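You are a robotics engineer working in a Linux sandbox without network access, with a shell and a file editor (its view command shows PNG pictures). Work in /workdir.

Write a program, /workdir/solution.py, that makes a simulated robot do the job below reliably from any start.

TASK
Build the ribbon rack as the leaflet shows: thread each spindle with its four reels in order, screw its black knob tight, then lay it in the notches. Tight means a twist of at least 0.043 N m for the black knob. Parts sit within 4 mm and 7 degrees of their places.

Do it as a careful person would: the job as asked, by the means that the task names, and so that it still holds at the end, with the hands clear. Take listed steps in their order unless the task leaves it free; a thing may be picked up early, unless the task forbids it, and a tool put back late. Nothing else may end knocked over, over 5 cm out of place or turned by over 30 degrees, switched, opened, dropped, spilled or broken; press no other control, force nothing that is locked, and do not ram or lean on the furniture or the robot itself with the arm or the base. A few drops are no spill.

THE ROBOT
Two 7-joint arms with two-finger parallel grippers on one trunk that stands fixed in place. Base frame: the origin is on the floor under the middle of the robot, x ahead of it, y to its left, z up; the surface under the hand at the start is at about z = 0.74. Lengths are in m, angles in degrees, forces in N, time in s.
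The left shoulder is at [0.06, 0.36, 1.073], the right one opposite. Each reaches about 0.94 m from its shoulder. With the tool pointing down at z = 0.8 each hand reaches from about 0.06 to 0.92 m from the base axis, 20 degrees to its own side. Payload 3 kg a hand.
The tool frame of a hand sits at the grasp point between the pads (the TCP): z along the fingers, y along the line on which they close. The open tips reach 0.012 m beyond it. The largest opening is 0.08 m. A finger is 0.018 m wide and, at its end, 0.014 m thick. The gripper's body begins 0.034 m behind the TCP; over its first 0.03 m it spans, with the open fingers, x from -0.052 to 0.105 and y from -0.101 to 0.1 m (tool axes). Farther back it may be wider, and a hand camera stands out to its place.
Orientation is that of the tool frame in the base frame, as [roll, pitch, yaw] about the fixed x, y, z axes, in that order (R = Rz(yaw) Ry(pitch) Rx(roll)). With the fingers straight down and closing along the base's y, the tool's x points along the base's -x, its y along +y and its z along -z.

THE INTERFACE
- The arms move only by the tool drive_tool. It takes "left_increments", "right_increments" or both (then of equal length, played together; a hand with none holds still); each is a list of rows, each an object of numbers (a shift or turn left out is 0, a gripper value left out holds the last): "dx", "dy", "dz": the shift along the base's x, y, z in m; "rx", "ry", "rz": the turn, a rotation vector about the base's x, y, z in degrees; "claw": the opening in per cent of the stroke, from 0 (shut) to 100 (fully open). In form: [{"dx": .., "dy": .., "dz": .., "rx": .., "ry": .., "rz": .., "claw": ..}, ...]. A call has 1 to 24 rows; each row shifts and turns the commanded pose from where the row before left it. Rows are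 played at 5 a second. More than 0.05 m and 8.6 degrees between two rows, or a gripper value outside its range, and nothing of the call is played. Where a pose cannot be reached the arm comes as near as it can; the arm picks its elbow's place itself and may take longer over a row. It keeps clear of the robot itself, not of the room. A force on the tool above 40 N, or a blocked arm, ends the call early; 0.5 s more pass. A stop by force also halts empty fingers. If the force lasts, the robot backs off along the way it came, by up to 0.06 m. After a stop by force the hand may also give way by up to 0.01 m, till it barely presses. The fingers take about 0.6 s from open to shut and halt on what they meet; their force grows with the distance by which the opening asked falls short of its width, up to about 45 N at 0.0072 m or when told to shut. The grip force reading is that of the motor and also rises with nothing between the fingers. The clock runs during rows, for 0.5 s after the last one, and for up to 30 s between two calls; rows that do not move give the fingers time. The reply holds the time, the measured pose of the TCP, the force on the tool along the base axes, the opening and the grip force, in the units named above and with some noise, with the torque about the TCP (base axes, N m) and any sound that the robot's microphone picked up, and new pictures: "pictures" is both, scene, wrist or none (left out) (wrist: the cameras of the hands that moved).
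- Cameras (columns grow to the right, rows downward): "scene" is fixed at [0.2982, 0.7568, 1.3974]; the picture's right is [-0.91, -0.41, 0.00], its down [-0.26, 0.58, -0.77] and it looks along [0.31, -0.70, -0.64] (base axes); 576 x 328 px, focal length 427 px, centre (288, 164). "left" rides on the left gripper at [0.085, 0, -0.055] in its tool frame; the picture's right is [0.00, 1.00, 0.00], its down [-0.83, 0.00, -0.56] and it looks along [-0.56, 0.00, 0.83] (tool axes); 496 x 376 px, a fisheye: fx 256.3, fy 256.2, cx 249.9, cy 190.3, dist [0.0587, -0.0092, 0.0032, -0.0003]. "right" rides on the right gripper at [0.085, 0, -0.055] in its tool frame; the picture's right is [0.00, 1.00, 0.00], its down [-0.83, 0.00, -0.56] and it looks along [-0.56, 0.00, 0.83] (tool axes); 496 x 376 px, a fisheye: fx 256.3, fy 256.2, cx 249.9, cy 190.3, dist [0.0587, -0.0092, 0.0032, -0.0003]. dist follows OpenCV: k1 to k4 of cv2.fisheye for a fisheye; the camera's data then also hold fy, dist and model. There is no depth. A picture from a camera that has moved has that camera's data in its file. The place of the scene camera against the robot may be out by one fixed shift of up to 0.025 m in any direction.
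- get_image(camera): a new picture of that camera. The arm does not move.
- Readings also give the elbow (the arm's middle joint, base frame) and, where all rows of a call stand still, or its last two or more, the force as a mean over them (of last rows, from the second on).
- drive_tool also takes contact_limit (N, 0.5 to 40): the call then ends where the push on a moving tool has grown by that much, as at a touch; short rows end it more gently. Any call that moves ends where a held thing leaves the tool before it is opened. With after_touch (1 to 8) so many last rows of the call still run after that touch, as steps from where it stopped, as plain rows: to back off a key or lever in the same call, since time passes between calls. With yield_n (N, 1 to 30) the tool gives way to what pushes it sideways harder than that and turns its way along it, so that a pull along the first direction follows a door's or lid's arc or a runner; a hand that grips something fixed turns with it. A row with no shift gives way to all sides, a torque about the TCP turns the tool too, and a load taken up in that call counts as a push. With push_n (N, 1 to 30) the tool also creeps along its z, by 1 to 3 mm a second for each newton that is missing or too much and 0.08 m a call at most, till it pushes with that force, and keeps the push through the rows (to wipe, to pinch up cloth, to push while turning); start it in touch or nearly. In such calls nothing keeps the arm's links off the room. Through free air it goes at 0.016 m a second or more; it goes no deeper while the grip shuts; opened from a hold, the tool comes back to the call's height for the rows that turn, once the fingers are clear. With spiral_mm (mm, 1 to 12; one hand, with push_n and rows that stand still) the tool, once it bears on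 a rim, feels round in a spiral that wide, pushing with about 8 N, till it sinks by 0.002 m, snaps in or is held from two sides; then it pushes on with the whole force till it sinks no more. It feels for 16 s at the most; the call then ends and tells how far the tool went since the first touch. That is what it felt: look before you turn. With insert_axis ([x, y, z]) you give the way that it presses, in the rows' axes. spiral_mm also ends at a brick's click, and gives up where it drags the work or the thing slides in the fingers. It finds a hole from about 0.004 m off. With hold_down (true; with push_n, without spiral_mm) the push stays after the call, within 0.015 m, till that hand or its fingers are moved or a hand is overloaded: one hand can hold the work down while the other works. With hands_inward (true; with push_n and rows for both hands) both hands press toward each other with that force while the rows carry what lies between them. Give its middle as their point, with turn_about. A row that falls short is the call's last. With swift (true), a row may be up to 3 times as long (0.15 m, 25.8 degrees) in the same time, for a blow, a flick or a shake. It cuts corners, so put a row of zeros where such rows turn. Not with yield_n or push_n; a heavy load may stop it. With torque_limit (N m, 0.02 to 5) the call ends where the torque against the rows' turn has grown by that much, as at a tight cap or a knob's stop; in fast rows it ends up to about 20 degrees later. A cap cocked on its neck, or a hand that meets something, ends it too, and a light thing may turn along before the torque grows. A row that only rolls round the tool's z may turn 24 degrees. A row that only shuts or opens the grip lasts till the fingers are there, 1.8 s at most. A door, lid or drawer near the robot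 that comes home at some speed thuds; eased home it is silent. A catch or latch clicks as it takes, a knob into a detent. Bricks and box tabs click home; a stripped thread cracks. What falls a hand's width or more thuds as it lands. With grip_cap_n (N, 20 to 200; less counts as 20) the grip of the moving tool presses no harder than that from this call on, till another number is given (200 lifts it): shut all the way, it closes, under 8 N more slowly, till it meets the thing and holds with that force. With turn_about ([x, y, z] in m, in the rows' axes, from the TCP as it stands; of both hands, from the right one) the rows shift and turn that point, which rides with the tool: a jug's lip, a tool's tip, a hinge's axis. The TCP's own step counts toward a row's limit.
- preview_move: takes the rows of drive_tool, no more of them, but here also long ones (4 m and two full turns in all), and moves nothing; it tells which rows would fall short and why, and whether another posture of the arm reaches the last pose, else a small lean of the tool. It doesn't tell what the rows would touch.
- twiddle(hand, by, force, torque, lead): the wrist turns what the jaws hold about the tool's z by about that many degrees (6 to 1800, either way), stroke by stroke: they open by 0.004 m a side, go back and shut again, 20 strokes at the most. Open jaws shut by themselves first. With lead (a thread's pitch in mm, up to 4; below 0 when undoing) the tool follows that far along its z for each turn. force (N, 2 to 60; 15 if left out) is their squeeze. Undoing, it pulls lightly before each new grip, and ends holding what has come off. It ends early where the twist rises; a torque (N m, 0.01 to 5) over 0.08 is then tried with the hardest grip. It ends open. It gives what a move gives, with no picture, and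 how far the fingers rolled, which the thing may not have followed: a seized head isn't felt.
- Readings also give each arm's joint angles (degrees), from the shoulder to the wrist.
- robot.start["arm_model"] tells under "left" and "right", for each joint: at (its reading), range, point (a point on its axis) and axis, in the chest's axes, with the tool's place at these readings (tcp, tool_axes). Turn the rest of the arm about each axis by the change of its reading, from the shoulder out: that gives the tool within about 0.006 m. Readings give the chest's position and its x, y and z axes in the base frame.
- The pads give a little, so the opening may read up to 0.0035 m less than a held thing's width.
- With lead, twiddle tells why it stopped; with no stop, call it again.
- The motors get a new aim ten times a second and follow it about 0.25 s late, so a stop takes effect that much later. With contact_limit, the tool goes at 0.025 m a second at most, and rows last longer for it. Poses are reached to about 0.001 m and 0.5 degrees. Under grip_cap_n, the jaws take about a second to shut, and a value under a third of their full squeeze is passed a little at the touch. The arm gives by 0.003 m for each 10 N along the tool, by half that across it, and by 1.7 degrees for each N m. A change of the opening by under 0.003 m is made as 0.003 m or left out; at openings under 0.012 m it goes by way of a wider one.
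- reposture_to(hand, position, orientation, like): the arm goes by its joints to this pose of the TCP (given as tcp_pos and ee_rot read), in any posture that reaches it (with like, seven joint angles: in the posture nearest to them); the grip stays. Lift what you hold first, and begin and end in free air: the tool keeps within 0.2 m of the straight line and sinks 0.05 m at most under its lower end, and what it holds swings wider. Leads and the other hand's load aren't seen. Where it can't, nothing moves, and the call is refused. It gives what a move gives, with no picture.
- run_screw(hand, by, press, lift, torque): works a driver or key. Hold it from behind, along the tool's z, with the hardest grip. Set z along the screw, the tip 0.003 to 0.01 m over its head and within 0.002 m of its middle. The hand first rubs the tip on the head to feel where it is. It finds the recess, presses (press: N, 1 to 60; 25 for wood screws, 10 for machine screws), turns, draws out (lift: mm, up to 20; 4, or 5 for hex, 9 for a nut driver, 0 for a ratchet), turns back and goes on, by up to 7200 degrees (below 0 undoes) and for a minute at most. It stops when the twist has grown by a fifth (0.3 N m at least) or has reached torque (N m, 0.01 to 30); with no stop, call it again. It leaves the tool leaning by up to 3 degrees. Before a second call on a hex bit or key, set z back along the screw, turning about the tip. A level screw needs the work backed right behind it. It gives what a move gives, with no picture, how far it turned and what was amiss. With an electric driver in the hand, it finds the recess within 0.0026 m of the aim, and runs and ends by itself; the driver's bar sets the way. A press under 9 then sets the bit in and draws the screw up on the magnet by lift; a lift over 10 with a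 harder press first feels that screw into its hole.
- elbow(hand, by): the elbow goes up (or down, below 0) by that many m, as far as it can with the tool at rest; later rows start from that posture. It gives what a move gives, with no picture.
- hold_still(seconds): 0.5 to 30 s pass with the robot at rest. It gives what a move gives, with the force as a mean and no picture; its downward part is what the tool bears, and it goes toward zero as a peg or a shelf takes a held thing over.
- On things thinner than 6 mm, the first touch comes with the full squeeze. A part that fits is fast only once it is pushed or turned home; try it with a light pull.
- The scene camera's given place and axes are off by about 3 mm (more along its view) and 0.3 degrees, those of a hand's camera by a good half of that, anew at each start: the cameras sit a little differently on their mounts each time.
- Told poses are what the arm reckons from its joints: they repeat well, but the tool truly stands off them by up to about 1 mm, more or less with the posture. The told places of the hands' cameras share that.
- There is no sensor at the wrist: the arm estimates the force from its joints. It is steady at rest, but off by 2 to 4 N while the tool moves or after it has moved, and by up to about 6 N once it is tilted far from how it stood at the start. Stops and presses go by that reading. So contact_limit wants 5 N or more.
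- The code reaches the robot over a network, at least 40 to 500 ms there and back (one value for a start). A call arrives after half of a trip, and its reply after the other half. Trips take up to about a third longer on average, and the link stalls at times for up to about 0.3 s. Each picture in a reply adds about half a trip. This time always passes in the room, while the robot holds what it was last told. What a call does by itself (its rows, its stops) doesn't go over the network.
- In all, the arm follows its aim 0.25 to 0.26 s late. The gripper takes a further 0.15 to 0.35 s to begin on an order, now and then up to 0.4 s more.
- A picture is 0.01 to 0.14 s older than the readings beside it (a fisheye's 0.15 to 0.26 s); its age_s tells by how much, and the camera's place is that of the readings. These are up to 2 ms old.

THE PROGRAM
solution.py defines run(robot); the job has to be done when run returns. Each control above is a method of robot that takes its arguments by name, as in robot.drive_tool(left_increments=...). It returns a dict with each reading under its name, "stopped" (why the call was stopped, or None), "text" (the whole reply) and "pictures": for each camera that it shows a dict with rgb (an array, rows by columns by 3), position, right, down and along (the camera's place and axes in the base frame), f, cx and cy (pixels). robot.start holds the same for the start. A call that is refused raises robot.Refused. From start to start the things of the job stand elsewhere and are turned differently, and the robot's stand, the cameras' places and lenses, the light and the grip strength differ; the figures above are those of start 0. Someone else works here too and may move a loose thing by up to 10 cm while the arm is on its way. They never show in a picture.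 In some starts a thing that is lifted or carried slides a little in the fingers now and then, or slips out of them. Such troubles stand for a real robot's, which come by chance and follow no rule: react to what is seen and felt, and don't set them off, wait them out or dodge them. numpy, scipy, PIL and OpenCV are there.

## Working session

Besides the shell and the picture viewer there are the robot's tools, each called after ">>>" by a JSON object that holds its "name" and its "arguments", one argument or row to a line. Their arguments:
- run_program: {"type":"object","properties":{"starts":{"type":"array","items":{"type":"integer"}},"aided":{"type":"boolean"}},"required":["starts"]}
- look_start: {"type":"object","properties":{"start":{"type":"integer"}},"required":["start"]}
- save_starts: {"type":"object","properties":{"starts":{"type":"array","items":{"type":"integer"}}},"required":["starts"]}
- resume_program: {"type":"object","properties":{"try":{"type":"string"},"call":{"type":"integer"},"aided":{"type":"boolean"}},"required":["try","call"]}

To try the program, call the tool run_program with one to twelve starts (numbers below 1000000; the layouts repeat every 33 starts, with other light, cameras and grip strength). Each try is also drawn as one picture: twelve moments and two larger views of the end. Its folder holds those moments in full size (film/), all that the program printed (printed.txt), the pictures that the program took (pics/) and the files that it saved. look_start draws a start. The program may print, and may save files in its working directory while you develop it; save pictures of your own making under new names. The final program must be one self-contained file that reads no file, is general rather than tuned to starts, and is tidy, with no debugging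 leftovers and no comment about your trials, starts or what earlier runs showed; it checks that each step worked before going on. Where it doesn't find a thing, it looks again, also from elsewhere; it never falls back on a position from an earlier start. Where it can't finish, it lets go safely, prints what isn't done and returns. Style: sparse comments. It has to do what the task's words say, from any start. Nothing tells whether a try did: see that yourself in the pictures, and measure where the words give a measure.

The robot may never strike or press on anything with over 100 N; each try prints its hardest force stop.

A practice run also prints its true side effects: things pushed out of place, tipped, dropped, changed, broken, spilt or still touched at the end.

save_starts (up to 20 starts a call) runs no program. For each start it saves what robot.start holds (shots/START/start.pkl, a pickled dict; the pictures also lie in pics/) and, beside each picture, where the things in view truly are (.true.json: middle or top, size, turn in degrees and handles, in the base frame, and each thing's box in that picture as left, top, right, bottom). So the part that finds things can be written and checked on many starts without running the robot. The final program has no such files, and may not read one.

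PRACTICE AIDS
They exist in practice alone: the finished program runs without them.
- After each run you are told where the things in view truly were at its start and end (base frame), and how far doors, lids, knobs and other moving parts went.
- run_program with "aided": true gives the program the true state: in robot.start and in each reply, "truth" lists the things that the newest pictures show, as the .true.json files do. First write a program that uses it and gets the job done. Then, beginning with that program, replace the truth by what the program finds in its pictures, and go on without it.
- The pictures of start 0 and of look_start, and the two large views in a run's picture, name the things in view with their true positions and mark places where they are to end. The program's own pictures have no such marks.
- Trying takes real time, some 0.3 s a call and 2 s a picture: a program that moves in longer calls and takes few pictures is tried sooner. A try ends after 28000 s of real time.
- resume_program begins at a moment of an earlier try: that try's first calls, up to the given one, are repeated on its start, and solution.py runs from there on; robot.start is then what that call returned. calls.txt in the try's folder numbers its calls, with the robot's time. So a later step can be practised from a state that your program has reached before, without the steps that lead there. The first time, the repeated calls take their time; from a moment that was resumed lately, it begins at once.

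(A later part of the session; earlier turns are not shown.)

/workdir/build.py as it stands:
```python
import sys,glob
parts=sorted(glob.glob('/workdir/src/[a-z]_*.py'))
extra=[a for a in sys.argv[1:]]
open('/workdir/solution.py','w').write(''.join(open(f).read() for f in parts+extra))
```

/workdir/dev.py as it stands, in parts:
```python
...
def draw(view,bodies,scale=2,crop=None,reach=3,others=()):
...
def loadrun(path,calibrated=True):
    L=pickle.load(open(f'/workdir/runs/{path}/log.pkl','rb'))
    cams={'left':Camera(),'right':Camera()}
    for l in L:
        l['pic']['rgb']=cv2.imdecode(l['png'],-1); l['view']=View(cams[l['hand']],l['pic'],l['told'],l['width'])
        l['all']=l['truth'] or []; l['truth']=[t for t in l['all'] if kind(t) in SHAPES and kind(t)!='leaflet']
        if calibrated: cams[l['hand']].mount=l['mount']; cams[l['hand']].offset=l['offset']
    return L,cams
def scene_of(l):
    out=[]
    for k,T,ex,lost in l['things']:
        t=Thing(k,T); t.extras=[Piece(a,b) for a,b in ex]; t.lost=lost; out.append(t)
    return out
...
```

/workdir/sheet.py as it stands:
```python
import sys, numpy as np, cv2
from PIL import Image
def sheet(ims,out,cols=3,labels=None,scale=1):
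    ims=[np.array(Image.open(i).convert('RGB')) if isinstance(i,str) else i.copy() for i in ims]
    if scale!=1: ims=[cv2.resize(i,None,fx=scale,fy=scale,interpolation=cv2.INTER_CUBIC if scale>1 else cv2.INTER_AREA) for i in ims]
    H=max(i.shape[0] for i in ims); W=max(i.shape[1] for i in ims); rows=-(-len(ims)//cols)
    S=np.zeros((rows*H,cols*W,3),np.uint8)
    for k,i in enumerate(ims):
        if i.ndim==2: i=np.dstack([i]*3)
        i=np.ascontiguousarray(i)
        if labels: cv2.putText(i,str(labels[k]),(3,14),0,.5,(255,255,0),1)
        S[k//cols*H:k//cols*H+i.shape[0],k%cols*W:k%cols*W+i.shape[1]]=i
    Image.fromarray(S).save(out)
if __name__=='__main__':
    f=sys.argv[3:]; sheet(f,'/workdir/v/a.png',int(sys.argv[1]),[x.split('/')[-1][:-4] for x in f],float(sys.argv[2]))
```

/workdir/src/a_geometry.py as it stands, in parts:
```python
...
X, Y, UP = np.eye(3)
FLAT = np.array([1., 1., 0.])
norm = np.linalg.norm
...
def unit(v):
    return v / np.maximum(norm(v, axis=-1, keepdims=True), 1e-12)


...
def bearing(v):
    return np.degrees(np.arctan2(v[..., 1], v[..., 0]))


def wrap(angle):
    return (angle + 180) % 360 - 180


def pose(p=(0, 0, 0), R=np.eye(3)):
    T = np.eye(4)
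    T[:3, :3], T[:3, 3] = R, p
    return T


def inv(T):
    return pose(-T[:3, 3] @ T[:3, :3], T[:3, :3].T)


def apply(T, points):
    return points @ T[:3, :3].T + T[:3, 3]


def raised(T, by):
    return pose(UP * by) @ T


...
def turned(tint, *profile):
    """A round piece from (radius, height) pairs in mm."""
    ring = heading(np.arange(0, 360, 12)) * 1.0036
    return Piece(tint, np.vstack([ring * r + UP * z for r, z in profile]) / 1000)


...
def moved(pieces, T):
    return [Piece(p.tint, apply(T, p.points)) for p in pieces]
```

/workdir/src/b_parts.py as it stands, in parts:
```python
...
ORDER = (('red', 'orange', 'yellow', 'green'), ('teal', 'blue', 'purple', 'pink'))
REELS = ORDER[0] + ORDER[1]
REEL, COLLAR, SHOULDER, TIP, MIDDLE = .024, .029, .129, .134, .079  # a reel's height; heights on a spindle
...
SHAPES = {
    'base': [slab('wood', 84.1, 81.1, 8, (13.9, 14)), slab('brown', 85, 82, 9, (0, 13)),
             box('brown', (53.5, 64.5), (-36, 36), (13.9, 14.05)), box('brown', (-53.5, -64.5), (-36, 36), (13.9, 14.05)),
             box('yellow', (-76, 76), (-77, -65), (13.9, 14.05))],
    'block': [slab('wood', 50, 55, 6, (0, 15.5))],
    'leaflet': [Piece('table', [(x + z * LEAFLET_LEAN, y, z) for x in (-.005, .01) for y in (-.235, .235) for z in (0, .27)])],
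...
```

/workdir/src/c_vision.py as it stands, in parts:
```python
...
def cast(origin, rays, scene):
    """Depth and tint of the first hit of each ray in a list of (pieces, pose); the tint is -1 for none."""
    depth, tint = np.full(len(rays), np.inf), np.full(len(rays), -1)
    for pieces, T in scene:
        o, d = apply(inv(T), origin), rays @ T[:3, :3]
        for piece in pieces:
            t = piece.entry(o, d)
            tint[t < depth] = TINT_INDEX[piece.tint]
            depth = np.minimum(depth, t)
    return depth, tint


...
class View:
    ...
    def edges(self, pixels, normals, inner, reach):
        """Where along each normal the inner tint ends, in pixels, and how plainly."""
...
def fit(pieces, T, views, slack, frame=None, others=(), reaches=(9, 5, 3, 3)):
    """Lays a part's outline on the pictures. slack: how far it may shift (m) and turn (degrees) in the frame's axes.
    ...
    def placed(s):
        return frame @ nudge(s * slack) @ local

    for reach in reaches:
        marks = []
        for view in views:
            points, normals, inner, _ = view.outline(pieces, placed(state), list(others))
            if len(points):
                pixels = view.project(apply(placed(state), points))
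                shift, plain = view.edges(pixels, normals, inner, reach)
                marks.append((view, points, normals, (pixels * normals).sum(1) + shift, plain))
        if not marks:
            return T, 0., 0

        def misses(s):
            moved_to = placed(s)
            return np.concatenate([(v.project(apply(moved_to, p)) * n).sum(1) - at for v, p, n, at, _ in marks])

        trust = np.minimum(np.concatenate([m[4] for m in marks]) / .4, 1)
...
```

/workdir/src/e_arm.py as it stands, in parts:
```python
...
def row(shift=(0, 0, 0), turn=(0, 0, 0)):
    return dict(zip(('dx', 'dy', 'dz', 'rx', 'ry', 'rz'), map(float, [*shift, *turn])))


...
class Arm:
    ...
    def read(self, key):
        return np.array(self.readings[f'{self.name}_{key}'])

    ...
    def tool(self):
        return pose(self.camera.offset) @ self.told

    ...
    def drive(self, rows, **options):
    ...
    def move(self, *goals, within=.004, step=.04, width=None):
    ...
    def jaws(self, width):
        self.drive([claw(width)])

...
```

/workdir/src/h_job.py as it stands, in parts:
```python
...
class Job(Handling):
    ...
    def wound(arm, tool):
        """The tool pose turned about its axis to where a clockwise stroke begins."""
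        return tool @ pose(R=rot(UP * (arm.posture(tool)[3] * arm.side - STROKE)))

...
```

View /workdir/v/a.png

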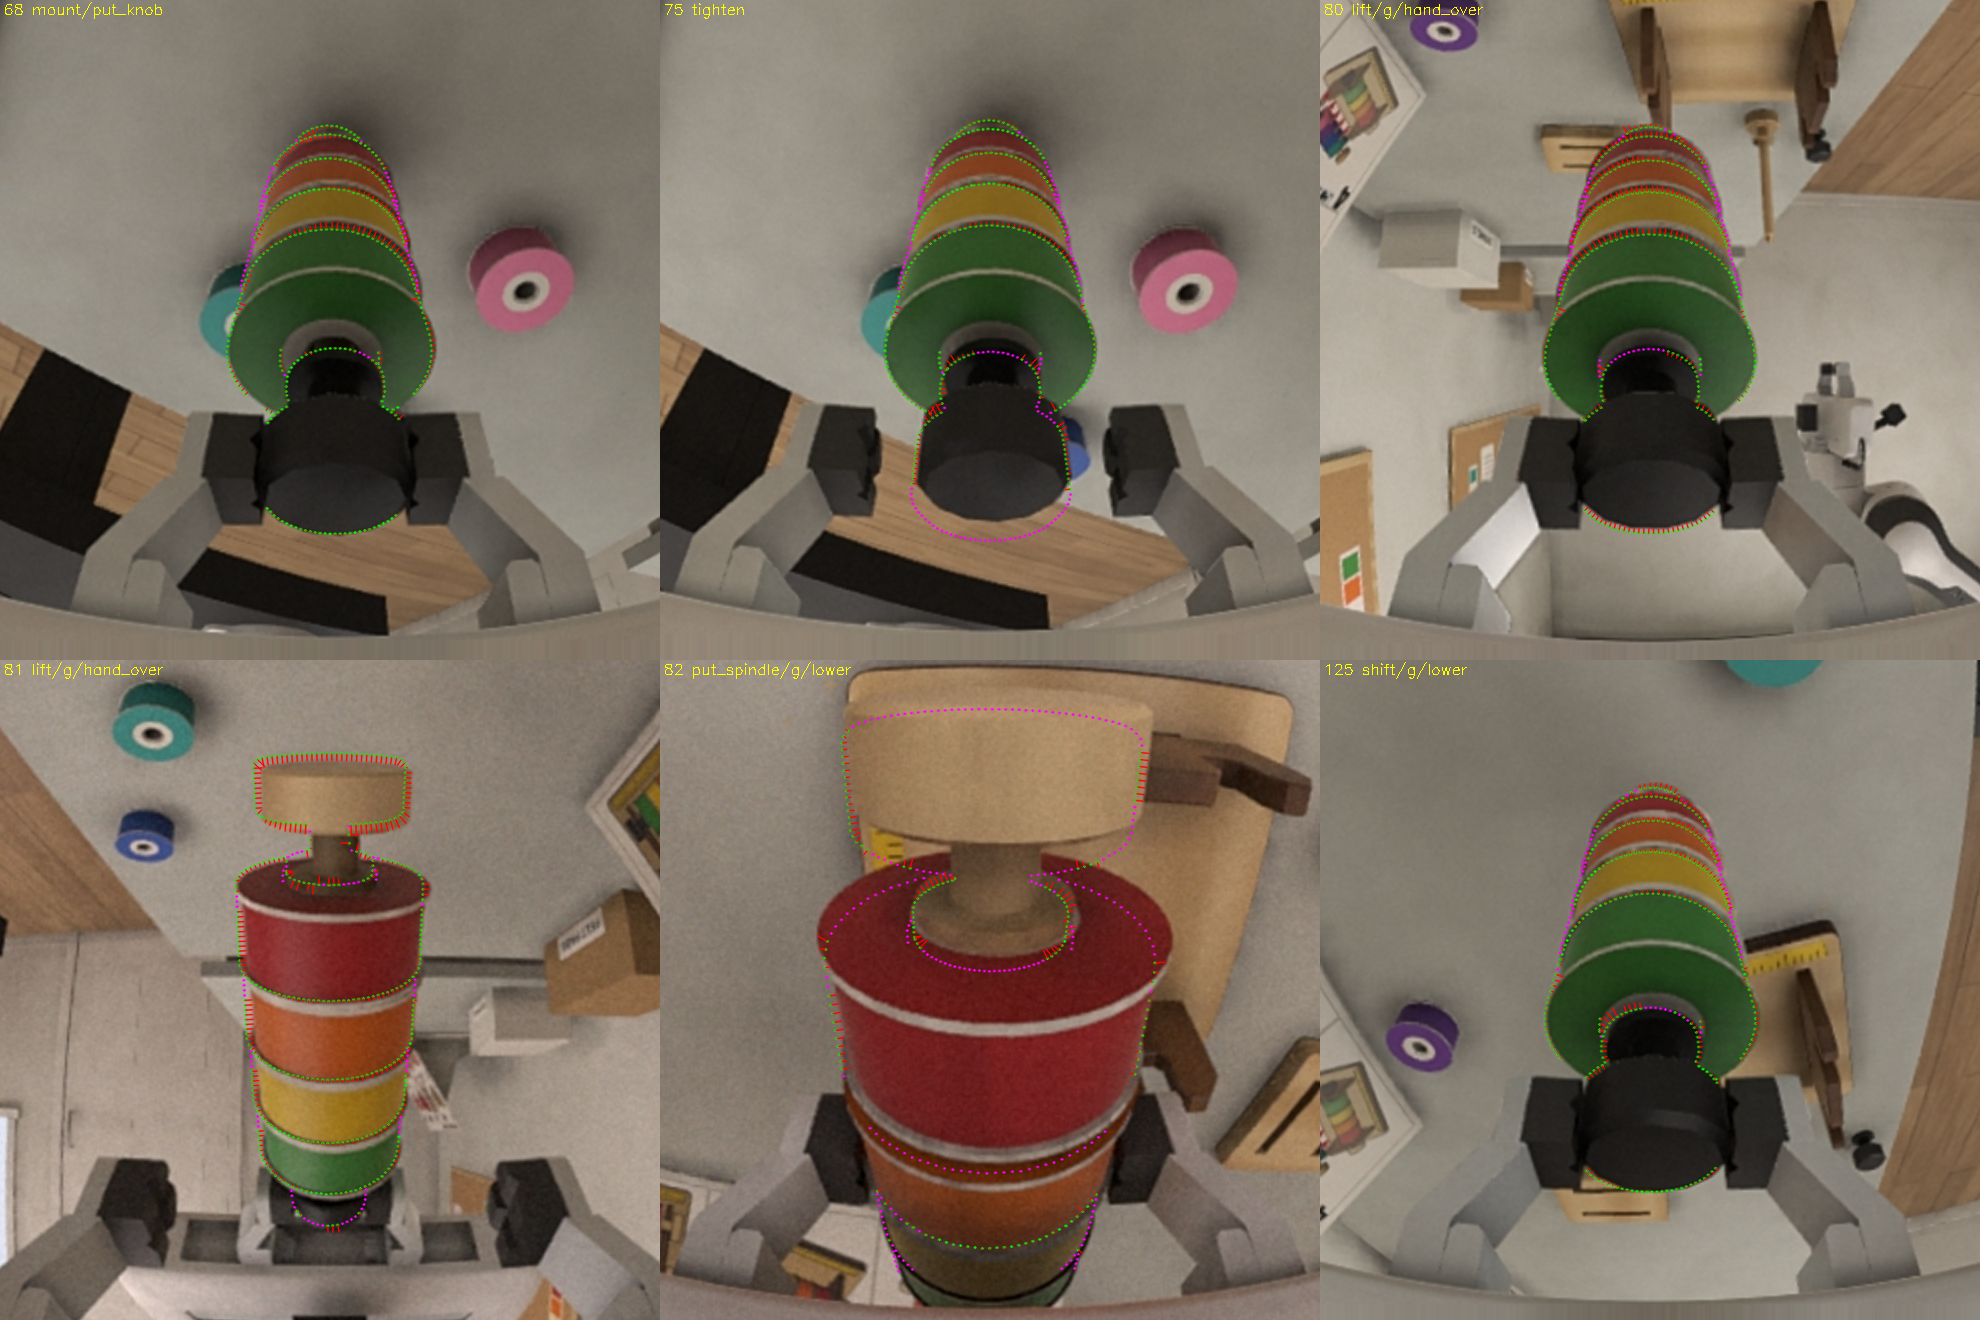

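```bash
cd /workdir && python3 - <<'E'
p='src/c_vision.py'; s=open(p).read()
s=s.replace("""        for piece in pieces:
            along = unit(piece.centre - eye)""","""        for piece in [p for p in pieces if p.tint != 'table']:
            along = unit(piece.centre - eye)""")
s=s.replace("""                shift, plain = view.edges(pixels, normals, inner, reach)
                marks.append((view, points, normals, (pixels * normals).sum(1) + shift, plain))""","""                coarse = np.hypot(.9, .08 / norm(apply(placed(state), points) - view.origin, axis=1))
                shift, plain = view.edges(pixels, normals, inner, round(reach * coarse.mean()))
                marks.append((view, points, normals / coarse[:, None], ((pixels * normals).sum(1) + shift) / coarse, plain))""")
open(p,'w').write(s)
E
cat > t10.py <<'E'
from dev import *
L,_=loadrun('015_start0')
def shapes(P):
    S={}
    S['spindle']=[turned('wood',(P['hr']-1,0),(P['hr'],1),(P['hr'],P['hh']-P['hc']),(P['hr']-P['hc'],P['hh'])),turned('wood',(P['cr'],P['c0']),(P['cr'],29)),turned('wood',(4.9,13),(4.9,128.3)),turned('yellow',(2.7,128.3),(2.7,133.5))]
    S['knob']=[turned('black',(P['kr'],P['k0']),(P['kr'],P['k1']),(P['kt'],P['k2'])),turned('black',(P['nr'],3),(P['nr'],P['k0'])),turned('black',(P['fr'],0),(P['fr'],P['fh']))]
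    for t in REELS:
        f=P['f']
        S[t]=[turned(t,(P['r'],f),(P['r'],24-f)),turned('white',(P['w'],-.05),(P['w'],24.05))]+[turned(t,(P['R'],z),(P['R'],z+.1)) for z in (0,23.9)]+[turned('table',(P['R']+.1,z),(P['R']+.1,z+f)) for z in (.05,23.95-f)]
    return S
P=dict(hr=18,hh=13.4,hc=1,cr=11,c0=25.5,kr=14.7,k0=17,k1=29,k2=31,kt=12.9,nr=5.6,fr=11,fh=3,r=24,R=24.9,f=1.3,w=12)
def asm(S,slid=0,n=4,knob=SHOULDER):
    return S['spindle'],[p for i,t in enumerate(ORDER[0][:n]) for p in moved(S[t],pose(UP*(COLLAR+i*REEL+slid*(i>0))))],moved(S['knob'],pose(UP*knob)) if knob else []
def T_of(n,k): 
    S=[t for t in scene_of(L[n]) if t.kind==k]; return min(S,key=lambda t:norm(t.T[:3,3]-L[n]['told'][:3,3])).T
SIX=(.003,.003,.003,1,1,1)
def score(S,keys,show=False):
    out=[]
    if keys&{'r','R','f','w'}:
        for n,k in ((26,'red'),(27,'red'),(31,'orange'),(32,'orange'),(37,'yellow'),(42,'green'),(43,'green')): out.append(fit(S[k],T_of(n,k),[L[n]['view']],(.005,.005,0,0,0,0))[1])
        for n,c,kn in ((38,2,0),(43,3,0),(67,4,0),(76,4,SHOULDER),(78,4,SHOULDER)): out.append(fit(sum(asm(S,0,c,kn),[]),T_of(n,'spindle'),[L[n]['view']],(.005,.005,0,0,0,0))[1])
    for n in (80,81,125): out.append(fit(sum(asm(S),[]),T_of(n,'spindle'),[L[n]['view']],SIX)[1])
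    if keys&{'hr','hh','hc','cr','c0'}:
        for n in (82,98,114,123):
            a,b,c=asm(S,.004); T=T_of(n,'spindle')@pose(-UP*.003); out.append(fit(a,T,[L[n]['view']],(.003,.001,.002,.3,1,.5),L[n]['view'].tool,[(b,T)])[1])
        for n in (22,23,24,25): out.append(fit(S['spindle'],T_of(n,'spindle'),[L[n]['view']],(.005,.005,0,0,0,0))[1])
    if keys&{'kr','k0','k1','k2','kt','nr','fr','fh'}:
        for n in (61,62,63,64,65,66,67): out.append(fit(S['knob'],T_of(n,'knob'),[L[n]['view']],(.005,.005,.001,0,0,0))[1])
    if show: print(np.round(out,2))
    return np.mean(out)
if __name__=='__main__':
    score(SHAPES,set(P),1); score(shapes(P),set(P),1)
    for step in (.5,.25):
        for k in P:
            sc={d:score(shapes({**P,k:P[k]+d}),{k}) for d in (0,-step,step)}
            P[k]+=max(sc,key=sc.get); print(k,P[k],np.round(list(sc.values()),3),end=' | ')
        print()
    score(shapes(P),set(P),1); print(P)
E
OMP_NUM_THREADS=1 python3 t10.py
```

```text
[0.88 0.89 0.84 0.76 0.96 0.94 0.92 0.74 0.77 0.73 0.66 0.67 0.68 0.68 0.73 0.49 0.41 0.42 0.66 0.92 0.9  0.91 0.92 0.84 0.73 0.91 0.94 0.94 0.64 0.94]
[0.91 0.89 0.87 0.78 0.97 0.95 0.94 0.79 0.84 0.82 0.74 0.75 0.77 0.79 0.83 0.49 0.42 0.42 0.66 0.92 0.9  0.91 0.92 0.84 0.73 0.91 0.94 0.94 0.64 0.94]
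hr 17.5 [0.73  0.74  0.701] | hh 12.9 [0.74  0.74  0.735] | hc 0.5 [0.74  0.743 0.727] | cr 11 [0.743 0.739 0.721] | c0 26.0 [0.743 0.727 0.751] | kr 14.7 [0.832 0.818 0.792] | k0 17 [0.832 0.831 0.814] | k1 28.5 [0.832 0.834 0.831] | k2 31 [0.834 0.825 0.829] | kt 12.9 [0.834 0.831 0.829] | nr 6.1 [0.834 0.827 0.836] | fr 11 [0.836 0.821 0.808] | fh 3 [0.836 0.832 0.834] | r 23.5 [0.845 0.862 0.756] | R 24.9 [0.862 0.825 0.83 ] | f 1.3 [0.862 0.858 0.839] | w 12 [0.862 0.851 0.852] | 
hr 17.75 [0.753 0.732 0.756] | hh 13.15 [0.756 0.755 0.757] | hc 0.5 [0.757 0.755 0.756] | cr 11 [0.757 0.754 0.753] | c0 26.25 [0.757 0.751 0.758] | kr 14.7 [0.838 0.835 0.827] | k0 17 [0.838 0.837 0.829] | k1 28.75 [0.838 0.836 0.838] | k2 31 [0.838 0.834 0.836] | kt 12.65 [0.838 0.838 0.837] | nr 6.1 [0.838 0.836 0.835] | fr 11 [0.838 0.838 0.831] | fh 3 [0.838 0.836 0.835] | r 23.5 [0.864 0.848 0.863] | R 24.9 [0.864 0.852 0.855] | f 1.05 [0.864 0.865 0.857] | w 12 [0.865 0.862 0.862] | 
[0.94 0.96 0.92 0.81 0.96 0.96 0.9  0.83 0.86 0.8  0.81 0.84 0.77 0.78 0.85 0.52 0.5  0.5  0.77 0.92 0.89 0.91 0.92 0.84 0.75 0.92 0.94 0.94 0.65 0.93]
{'hr': 17.75, 'hh': 13.15, 'hc': 0.5, 'cr': 11, 'c0': 26.25, 'kr': 14.7, 'k0': 17, 'k1': 28.75, 'k2': 31, 'kt': 12.65, 'nr': 6.1, 'fr': 11, 'fh': 3, 'r': 23.5, 'R': 24.9, 'f': 1.05, 'w': 12}
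```

```bash
cd /workdir && cat > t11.py <<'E'
from t10 import *
P.update({'hr': 17.8, 'hh': 13.6, 'hc': 0.4, 'cr': 11, 'c0': 26, 'kr': 14.7, 'k0': 17, 'k1': 29, 'k2': 31, 'kt': 12.8, 'nr': 5.8, 'fr': 11, 'fh': 3, 'r': 23.5, 'R': 24.9, 'f': 1.1, 'w': 12})
S=shapes(P); ims=[]; lab=[]
for n in (82,98,114,123):
    a,b,c=asm(S,.004); v=L[n]['view']; T=T_of(n,'spindle')@pose(-UP*.003)
    for pcs,oth in ((a,b),(a+b[:6],b[6:]),(a+b,[])):
        T2,q,cnt=fit(pcs,T,[v],(.003,.001,.002,.3,1,.5),v.tool,[(oth,T)]); rel=inv(v.tool)@T2
        print(n,len(pcs),round(q,2),cnt,apply(rel,UP*.02)*1e3,rel[:3,2])
        if len(pcs)!=10 and n!=114: ims.append(draw(v,[(pcs,T2)],2,660,others=[(oth,T2)])); lab.append(n)
sheet(ims,'v/a.png',3,lab)
E
python3 t11.py
```

```text
82 4 0.47 184 [63.0999  0.6569  0.0454] [-0.9997 -0.0049  0.0219]
82 10 0.63 349 [59.9148  0.7237  5.9944] [-1.     -0.0034 -0.006 ]
82 28 0.57 413 [59.9646  0.7455  5.931 ] [-1.     -0.0043 -0.0079]
98 4 0.45 139 [57.5477  0.3049  5.0474] [-1.     -0.0052 -0.0031]
98 10 0.63 336 [57.1632  0.1836  6.3869] [-0.9999 -0.0023 -0.0112]
98 28 0.62 400 [57.1653  0.1835  6.3865] [-0.9999 -0.002  -0.0115]
114 4 0.45 139 [57.7775  0.5317  5.2109] [-1.     -0.0064 -0.003 ]
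114 10 0.62 335 [57.1872  0.3628  6.5971] [-0.9999 -0.0044 -0.0139]
114 28 0.61 399 [57.1872  0.3659  6.5986] [-0.9999 -0.0047 -0.0141]
123 4 0.71 179 [60.4625  0.5907  5.0432] [-0.9999 -0.0046 -0.0142]
123 10 0.76 356 [60.3326  0.6203  5.8303] [-0.9999 -0.0044 -0.0117]
123 28 0.67 418 [60.3356  0.623   5.8193] [-0.9999 -0.0037 -0.0125]
```

View /workdir/v/a.png

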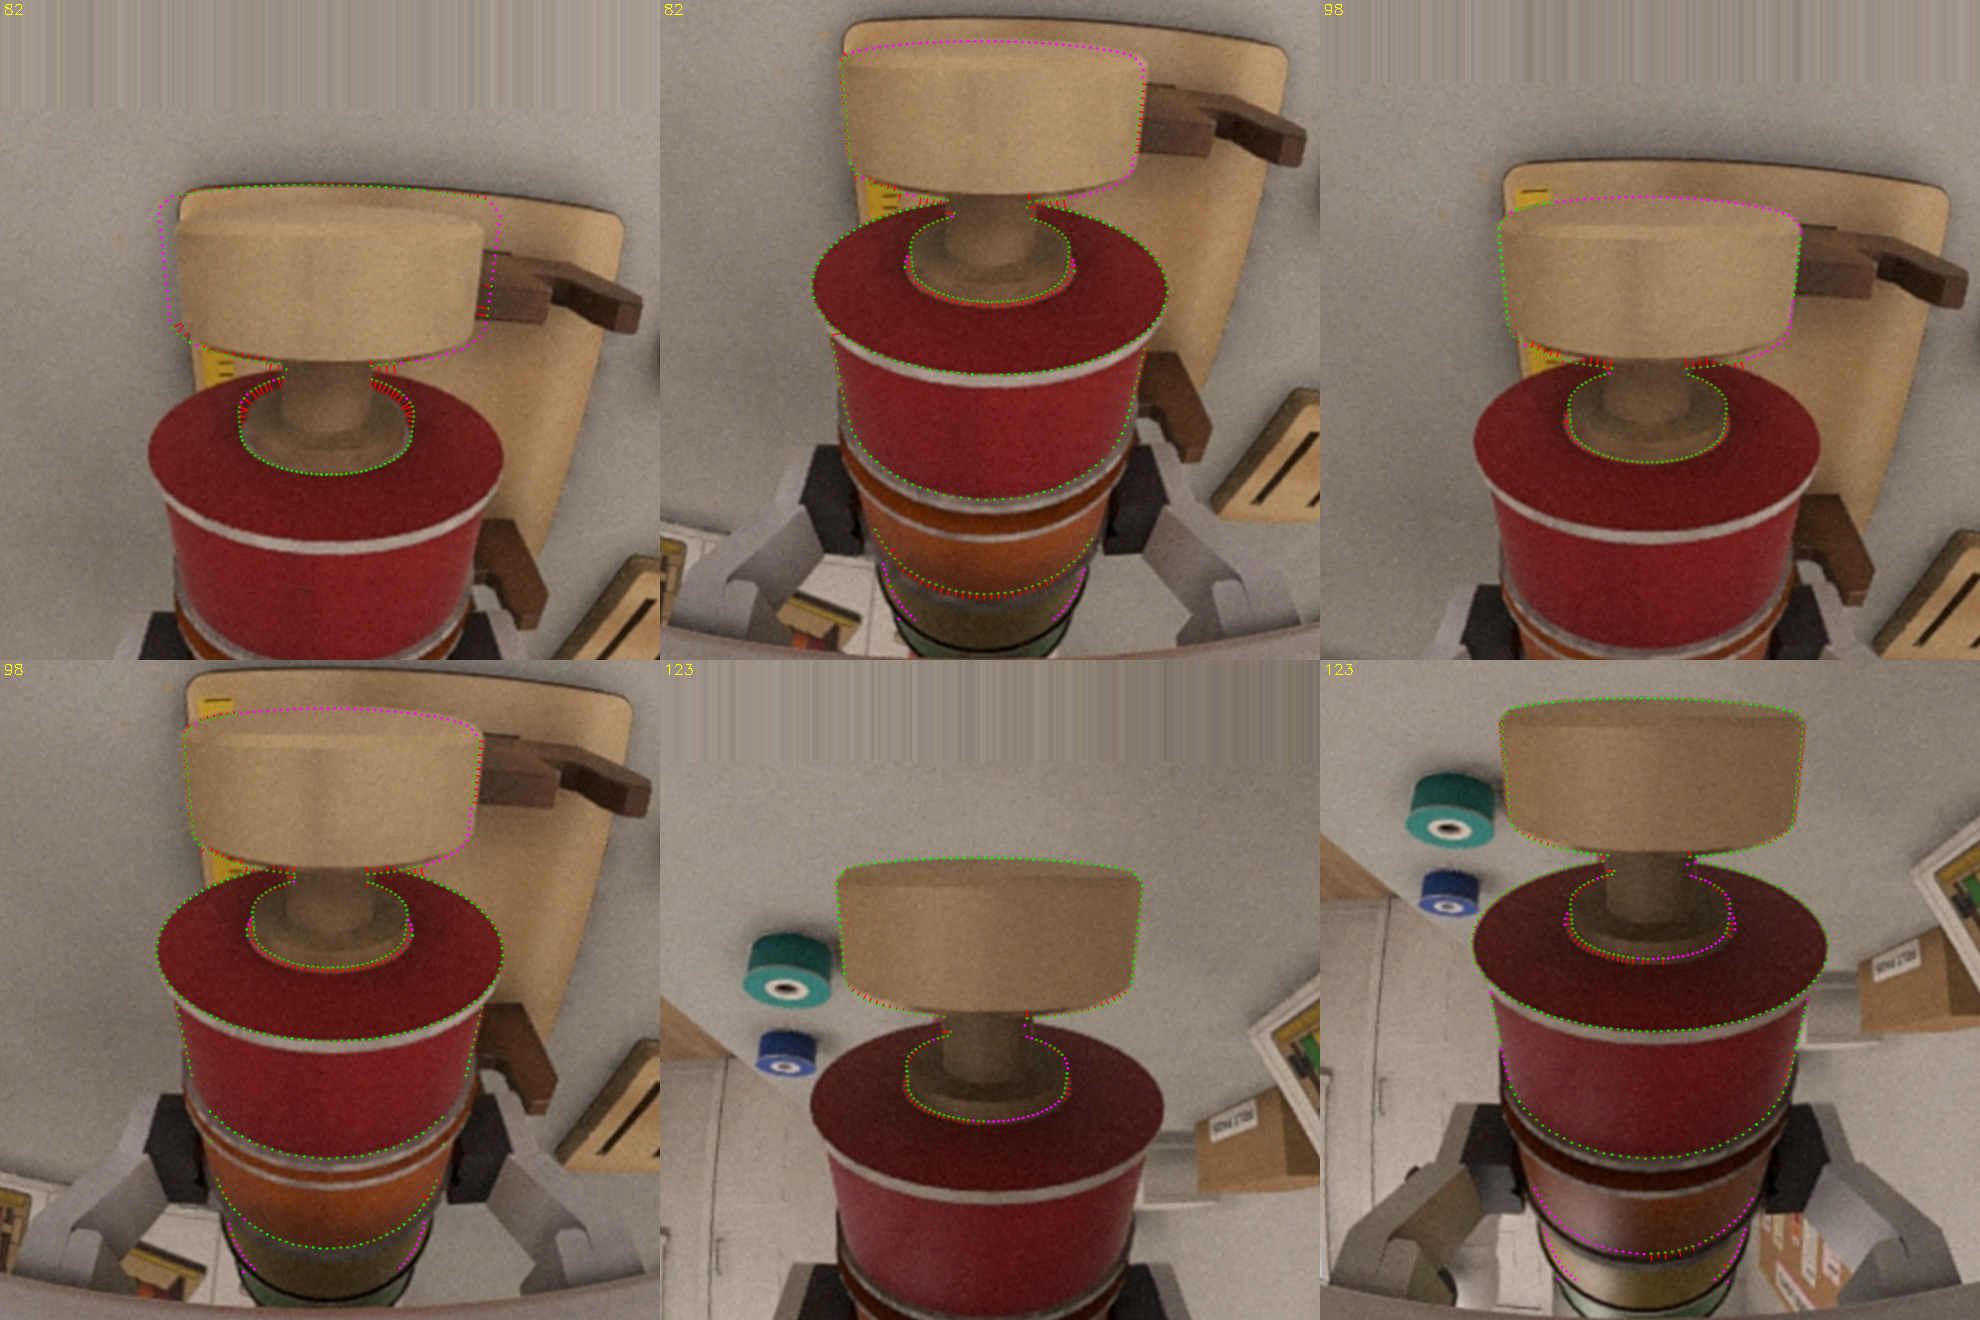

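```bash
cd /workdir && sed -n '416,424p' runs/015_start0/calls.txt | cut -c1-200; cat > ex12.py <<'E'


def run(robot):
    readings=dict(robot.start); arm=Arm(robot,readings,'right')
    np.set_printoptions(precision=3,suppress=True)
    base=arm.tool
    def rewind():
        arm.jaws(.05); arm.move(Job.wound(arm,base),within=.0006)
    for depth in (None,.0055,.009):
        for T in ((.05,.08,.11,.14) if depth is None else (.08,.11,.14,.17,.20,.24,.28)):
            rewind(); out=[]; F=[]
            if depth: arm.jaws(0)
            for k in range(8):
                s=arm.tool; d=depth or 0
                arm.drive([row(-UP*d/2)]*2+[row()])
                sh=(s[:3,3]-arm.tool[:3,3])*FLAT
                arm.drive([row(sh),row(),row()]); F.append(arm.read('force')[2])
                y=bearing(arm.tool[:3,0])
                st=arm.drive([row(turn=-UP*5)]*6,torque_limit=T)
                out.append('%s%.0f'%('*' if st else '',-wrap(bearing(arm.tool[:3,0])-y)))
                if 'heard' in readings['text']: print(readings['text'][-200:])
                if not st: arm.drive([row(UP*d-sh),row()])
                else: arm.drive([row(UP*.001),row()])
                arm.move(pose(base[:3,3],arm.tool[:3,:3]),within=.0008)
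            t=[x for x in readings['truth'] if 'knob' in x['name'] or 'spindle' in x['name']]
            print(depth,T,'F %.1f'%np.mean(F),out,[(x['centre'][:2],x['yaw']) for x in t if norm(x['centre']-base[:3,3])<.12],flush=True)
    rewind(); arm.move(raised(arm.tool,.06))
E
python3 build.py ex12.py
```

```text
416 666.1 s drive_tool
417 667.4 s drive_tool
418 668.6 s drive_tool
419 673.7 s drive_tool
420 674.8 s drive_tool
421 676.0 s drive_tool
422 681.6 s drive_tool
423 684.9 s drive_tool
424 690.4 s drive_tool
```

>>> {"name": "resume_program", "arguments": {
  "try": "runs/015_start0",
  "call": 420,
  "aided": true
}}

```text
start 0: the program ran to its end; ended at 1817 s after 848 calls; force stops 0; side effects: none; picture: runs/016_start0/film.png
truly, at the start (base frame, m): rack base middle [0.616, 0.216, 0.747], turned 8.0 degrees; notched cheek middle [0.749, 0.45, 0.783], turned -95.0 degrees; notched cheek middle [0.744, 0.397, 0.783], turned -95.0 degrees; wooden spindle middle [0.766, 0.084, 0.807], turned 10.0 degrees; red ribbon reel middle [0.762, -0.127, 0.752], turned -57.0 degrees; orange ribbon reel middle [0.743, -0.049, 0.752], turned 87.0 degrees; yellow ribbon reel middle [0.499, 0.046, 0.752], turned -175.0 degrees; green ribbon reel middle [0.648, 0.059, 0.752], turned 41.0 degrees; wooden spindle middle [0.566, 0.35, 0.807], turned 152.0 degrees; teal ribbon reel middle [0.574, -0.043, 0.752], turned 148.0 degrees; blue ribbon reel middle [0.526, -0.175, 0.752], turned 7.0 degrees; purple ribbon reel middle [0.829, 0.17, 0.752], turned -45.0 degrees; pink ribbon reel middle [0.671, -0.14, 0.752], turned -145.0 degrees; black knob middle [0.799, 0.258, 0.755], turned -168.0 degrees; black knob middle [0.497, 0.381,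 0.755], turned -86.0 degrees; cheek block middle [0.747, 0.424, 0.748], turned -95.0 degrees
truly, at the end (base frame, m): rack base middle [0.616, 0.216, 0.747], turned 8.0 degrees; notched cheek middle [0.675, 0.225, 0.781], turned -172.0 degrees; notched cheek middle [0.557, 0.209, 0.781], turned -172.0 degrees; wooden spindle middle [0.666, -0.031, 0.807], turned 171.0 degrees; red ribbon reel middle [0.666, -0.031, 0.781], turned 126.0 degrees; orange ribbon reel middle [0.666, -0.031, 0.805], turned -169.0 degrees; yellow ribbon reel middle [0.666, -0.031, 0.829], turned -22.0 degrees; green ribbon reel middle [0.666, -0.031, 0.853], turned -136.0 degrees; wooden spindle middle [0.566, 0.35, 0.807], turned 152.0 degrees; teal ribbon reel middle [0.574, -0.043, 0.752], turned 148.0 degrees; blue ribbon reel middle [0.526, -0.175, 0.752], turned 7.0 degrees; purple ribbon reel middle [0.829, 0.17, 0.752], turned -45.0 degrees; pink ribbon reel middle [0.671, -0.14, 0.752], turned -145.0 degrees; black knob middle [0.666, -0.031, 0.884], turned 147.0 degrees; black knob middle [0.497, 0.381, 0.755], turned -86.0 degrees; leaflet middle [0.985, 0.075, 0.873], turned -91.0 degrees
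None 0.05 F 0.9 ['*2', '*1', '30', '*6', '30', '*3', '*2', '*7'] [([0.664, -0.03], -11.0), ([0.664, -0.03], -36.0)]
None 0.08 F 0.4 ['*4', '30', '*2', '30', '30', '*1', '30', '30'] [([0.664, -0.03], -11.0), ([0.664, -0.03], -36.0)]
None 0.11 F 0.4 ['30', '30', '30', '30', '*16', '30', '*2', '*26'] [([0.664, -0.03], -11.0), ([0.664, -0.03], -36.0)]
None 0.14 F 0.5 ['*30', '*12', '30', '*13', '30', '30', '30', '30'] [([0.664, -0.03], -11.0), ([0.664, -0.03], -36.0)]
0.0055 0.08 F 8.8 ['*2', '*2', '*2', '30', '*5', '*10', '*1', '*5'] [([0.664, -0.029], -70.0), ([0.664, -0.03], -95.0)]
0.0055 0.11 F 8.7 ['*4', '*1', '*15', '30', '30', '*1', '30', '*1'] [([0.664, -0.03], 176.0), ([0.664, -0.03], 152.0)]
0.0055 0.14 F 8.3 ['*5', '30', '*3', '30', '*4', '*5', '30', '*18'] [([0.664, -0.03], 51.0), ([0.664, -0.03], 27.0)]
0.0055 0.17 F 9.3 ['*10', '*10', '*5', '*27', '*2', '30', '30', '*4'] [([0.665, -0.031], -68.0), ([0.665, -0.031], -93.0)]
0.0055 0.2 F 11.7 ['*16', '30', '*12', '*10', '*10', '*28', '30', '30'] [([0.664, -0.03], 124.0), ([0.664, -0.03], 99.0)]
0.0055 0.24 F 7.6 ['30', '30', '30', '*13', '30', '30', '30', '30'] [([0.664, -0.03], -99.0), ([0.664, -0.03], -124.0)]
0.0055 0.28 F 9.8 ['30', '30', '30', '*12', '30', '30', '30', '30'] [([0.664, -0.03], 37.0), ([0.664, -0.03], 13.0)]
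0.009 0.08 F 15.4 ['*5', '*-0', '*1', '*1', '*0', '*4', '*9', '*2'] [([0.664, -0.029], 16.0), ([0.664, -0.03], -8.0)]
0.009 0.11 F 12.6 ['*1', '*2', '*5', '*12', '*1', '*5', '30', '*5'] [([0.665, -0.03], -46.0), ([0.665, -0.031], -71.0)]
0.009 0.14 F 13.0 ['*2', '*2', '*5', '30', '*8', '*18', '*2', '30'] [([0.665, -0.031], -142.0), ([0.665, -0.031], -167.0)]
0.009 0.17 F 13.1 ['*20', '*7', '30', '30', '30', '30', '30', '*1'] [([0.663, -0.031], 42.0), ([0.663, -0.03], 18.0)]
0.009 0.2 F 14.3 ['*9', '30', '30', '*4', '*10', '*11', '30', '*3'] [([0.664, -0.027], -84.0), ([0.664, -0.027], -109.0)]
0.009 0.24 F 14.0 ['30', '30', '30', '30', '30', '30', '*15', '30'] [([0.662, -0.028], 53.0), ([0.662, -0.029], 29.0)]
0.009 0.28 F 11.6 ['30', '30', '30', '30', '30', '30', '30', '30'] [([0.665, -0.03], 171.0), ([0.665, -0.03], 147.0)]
```

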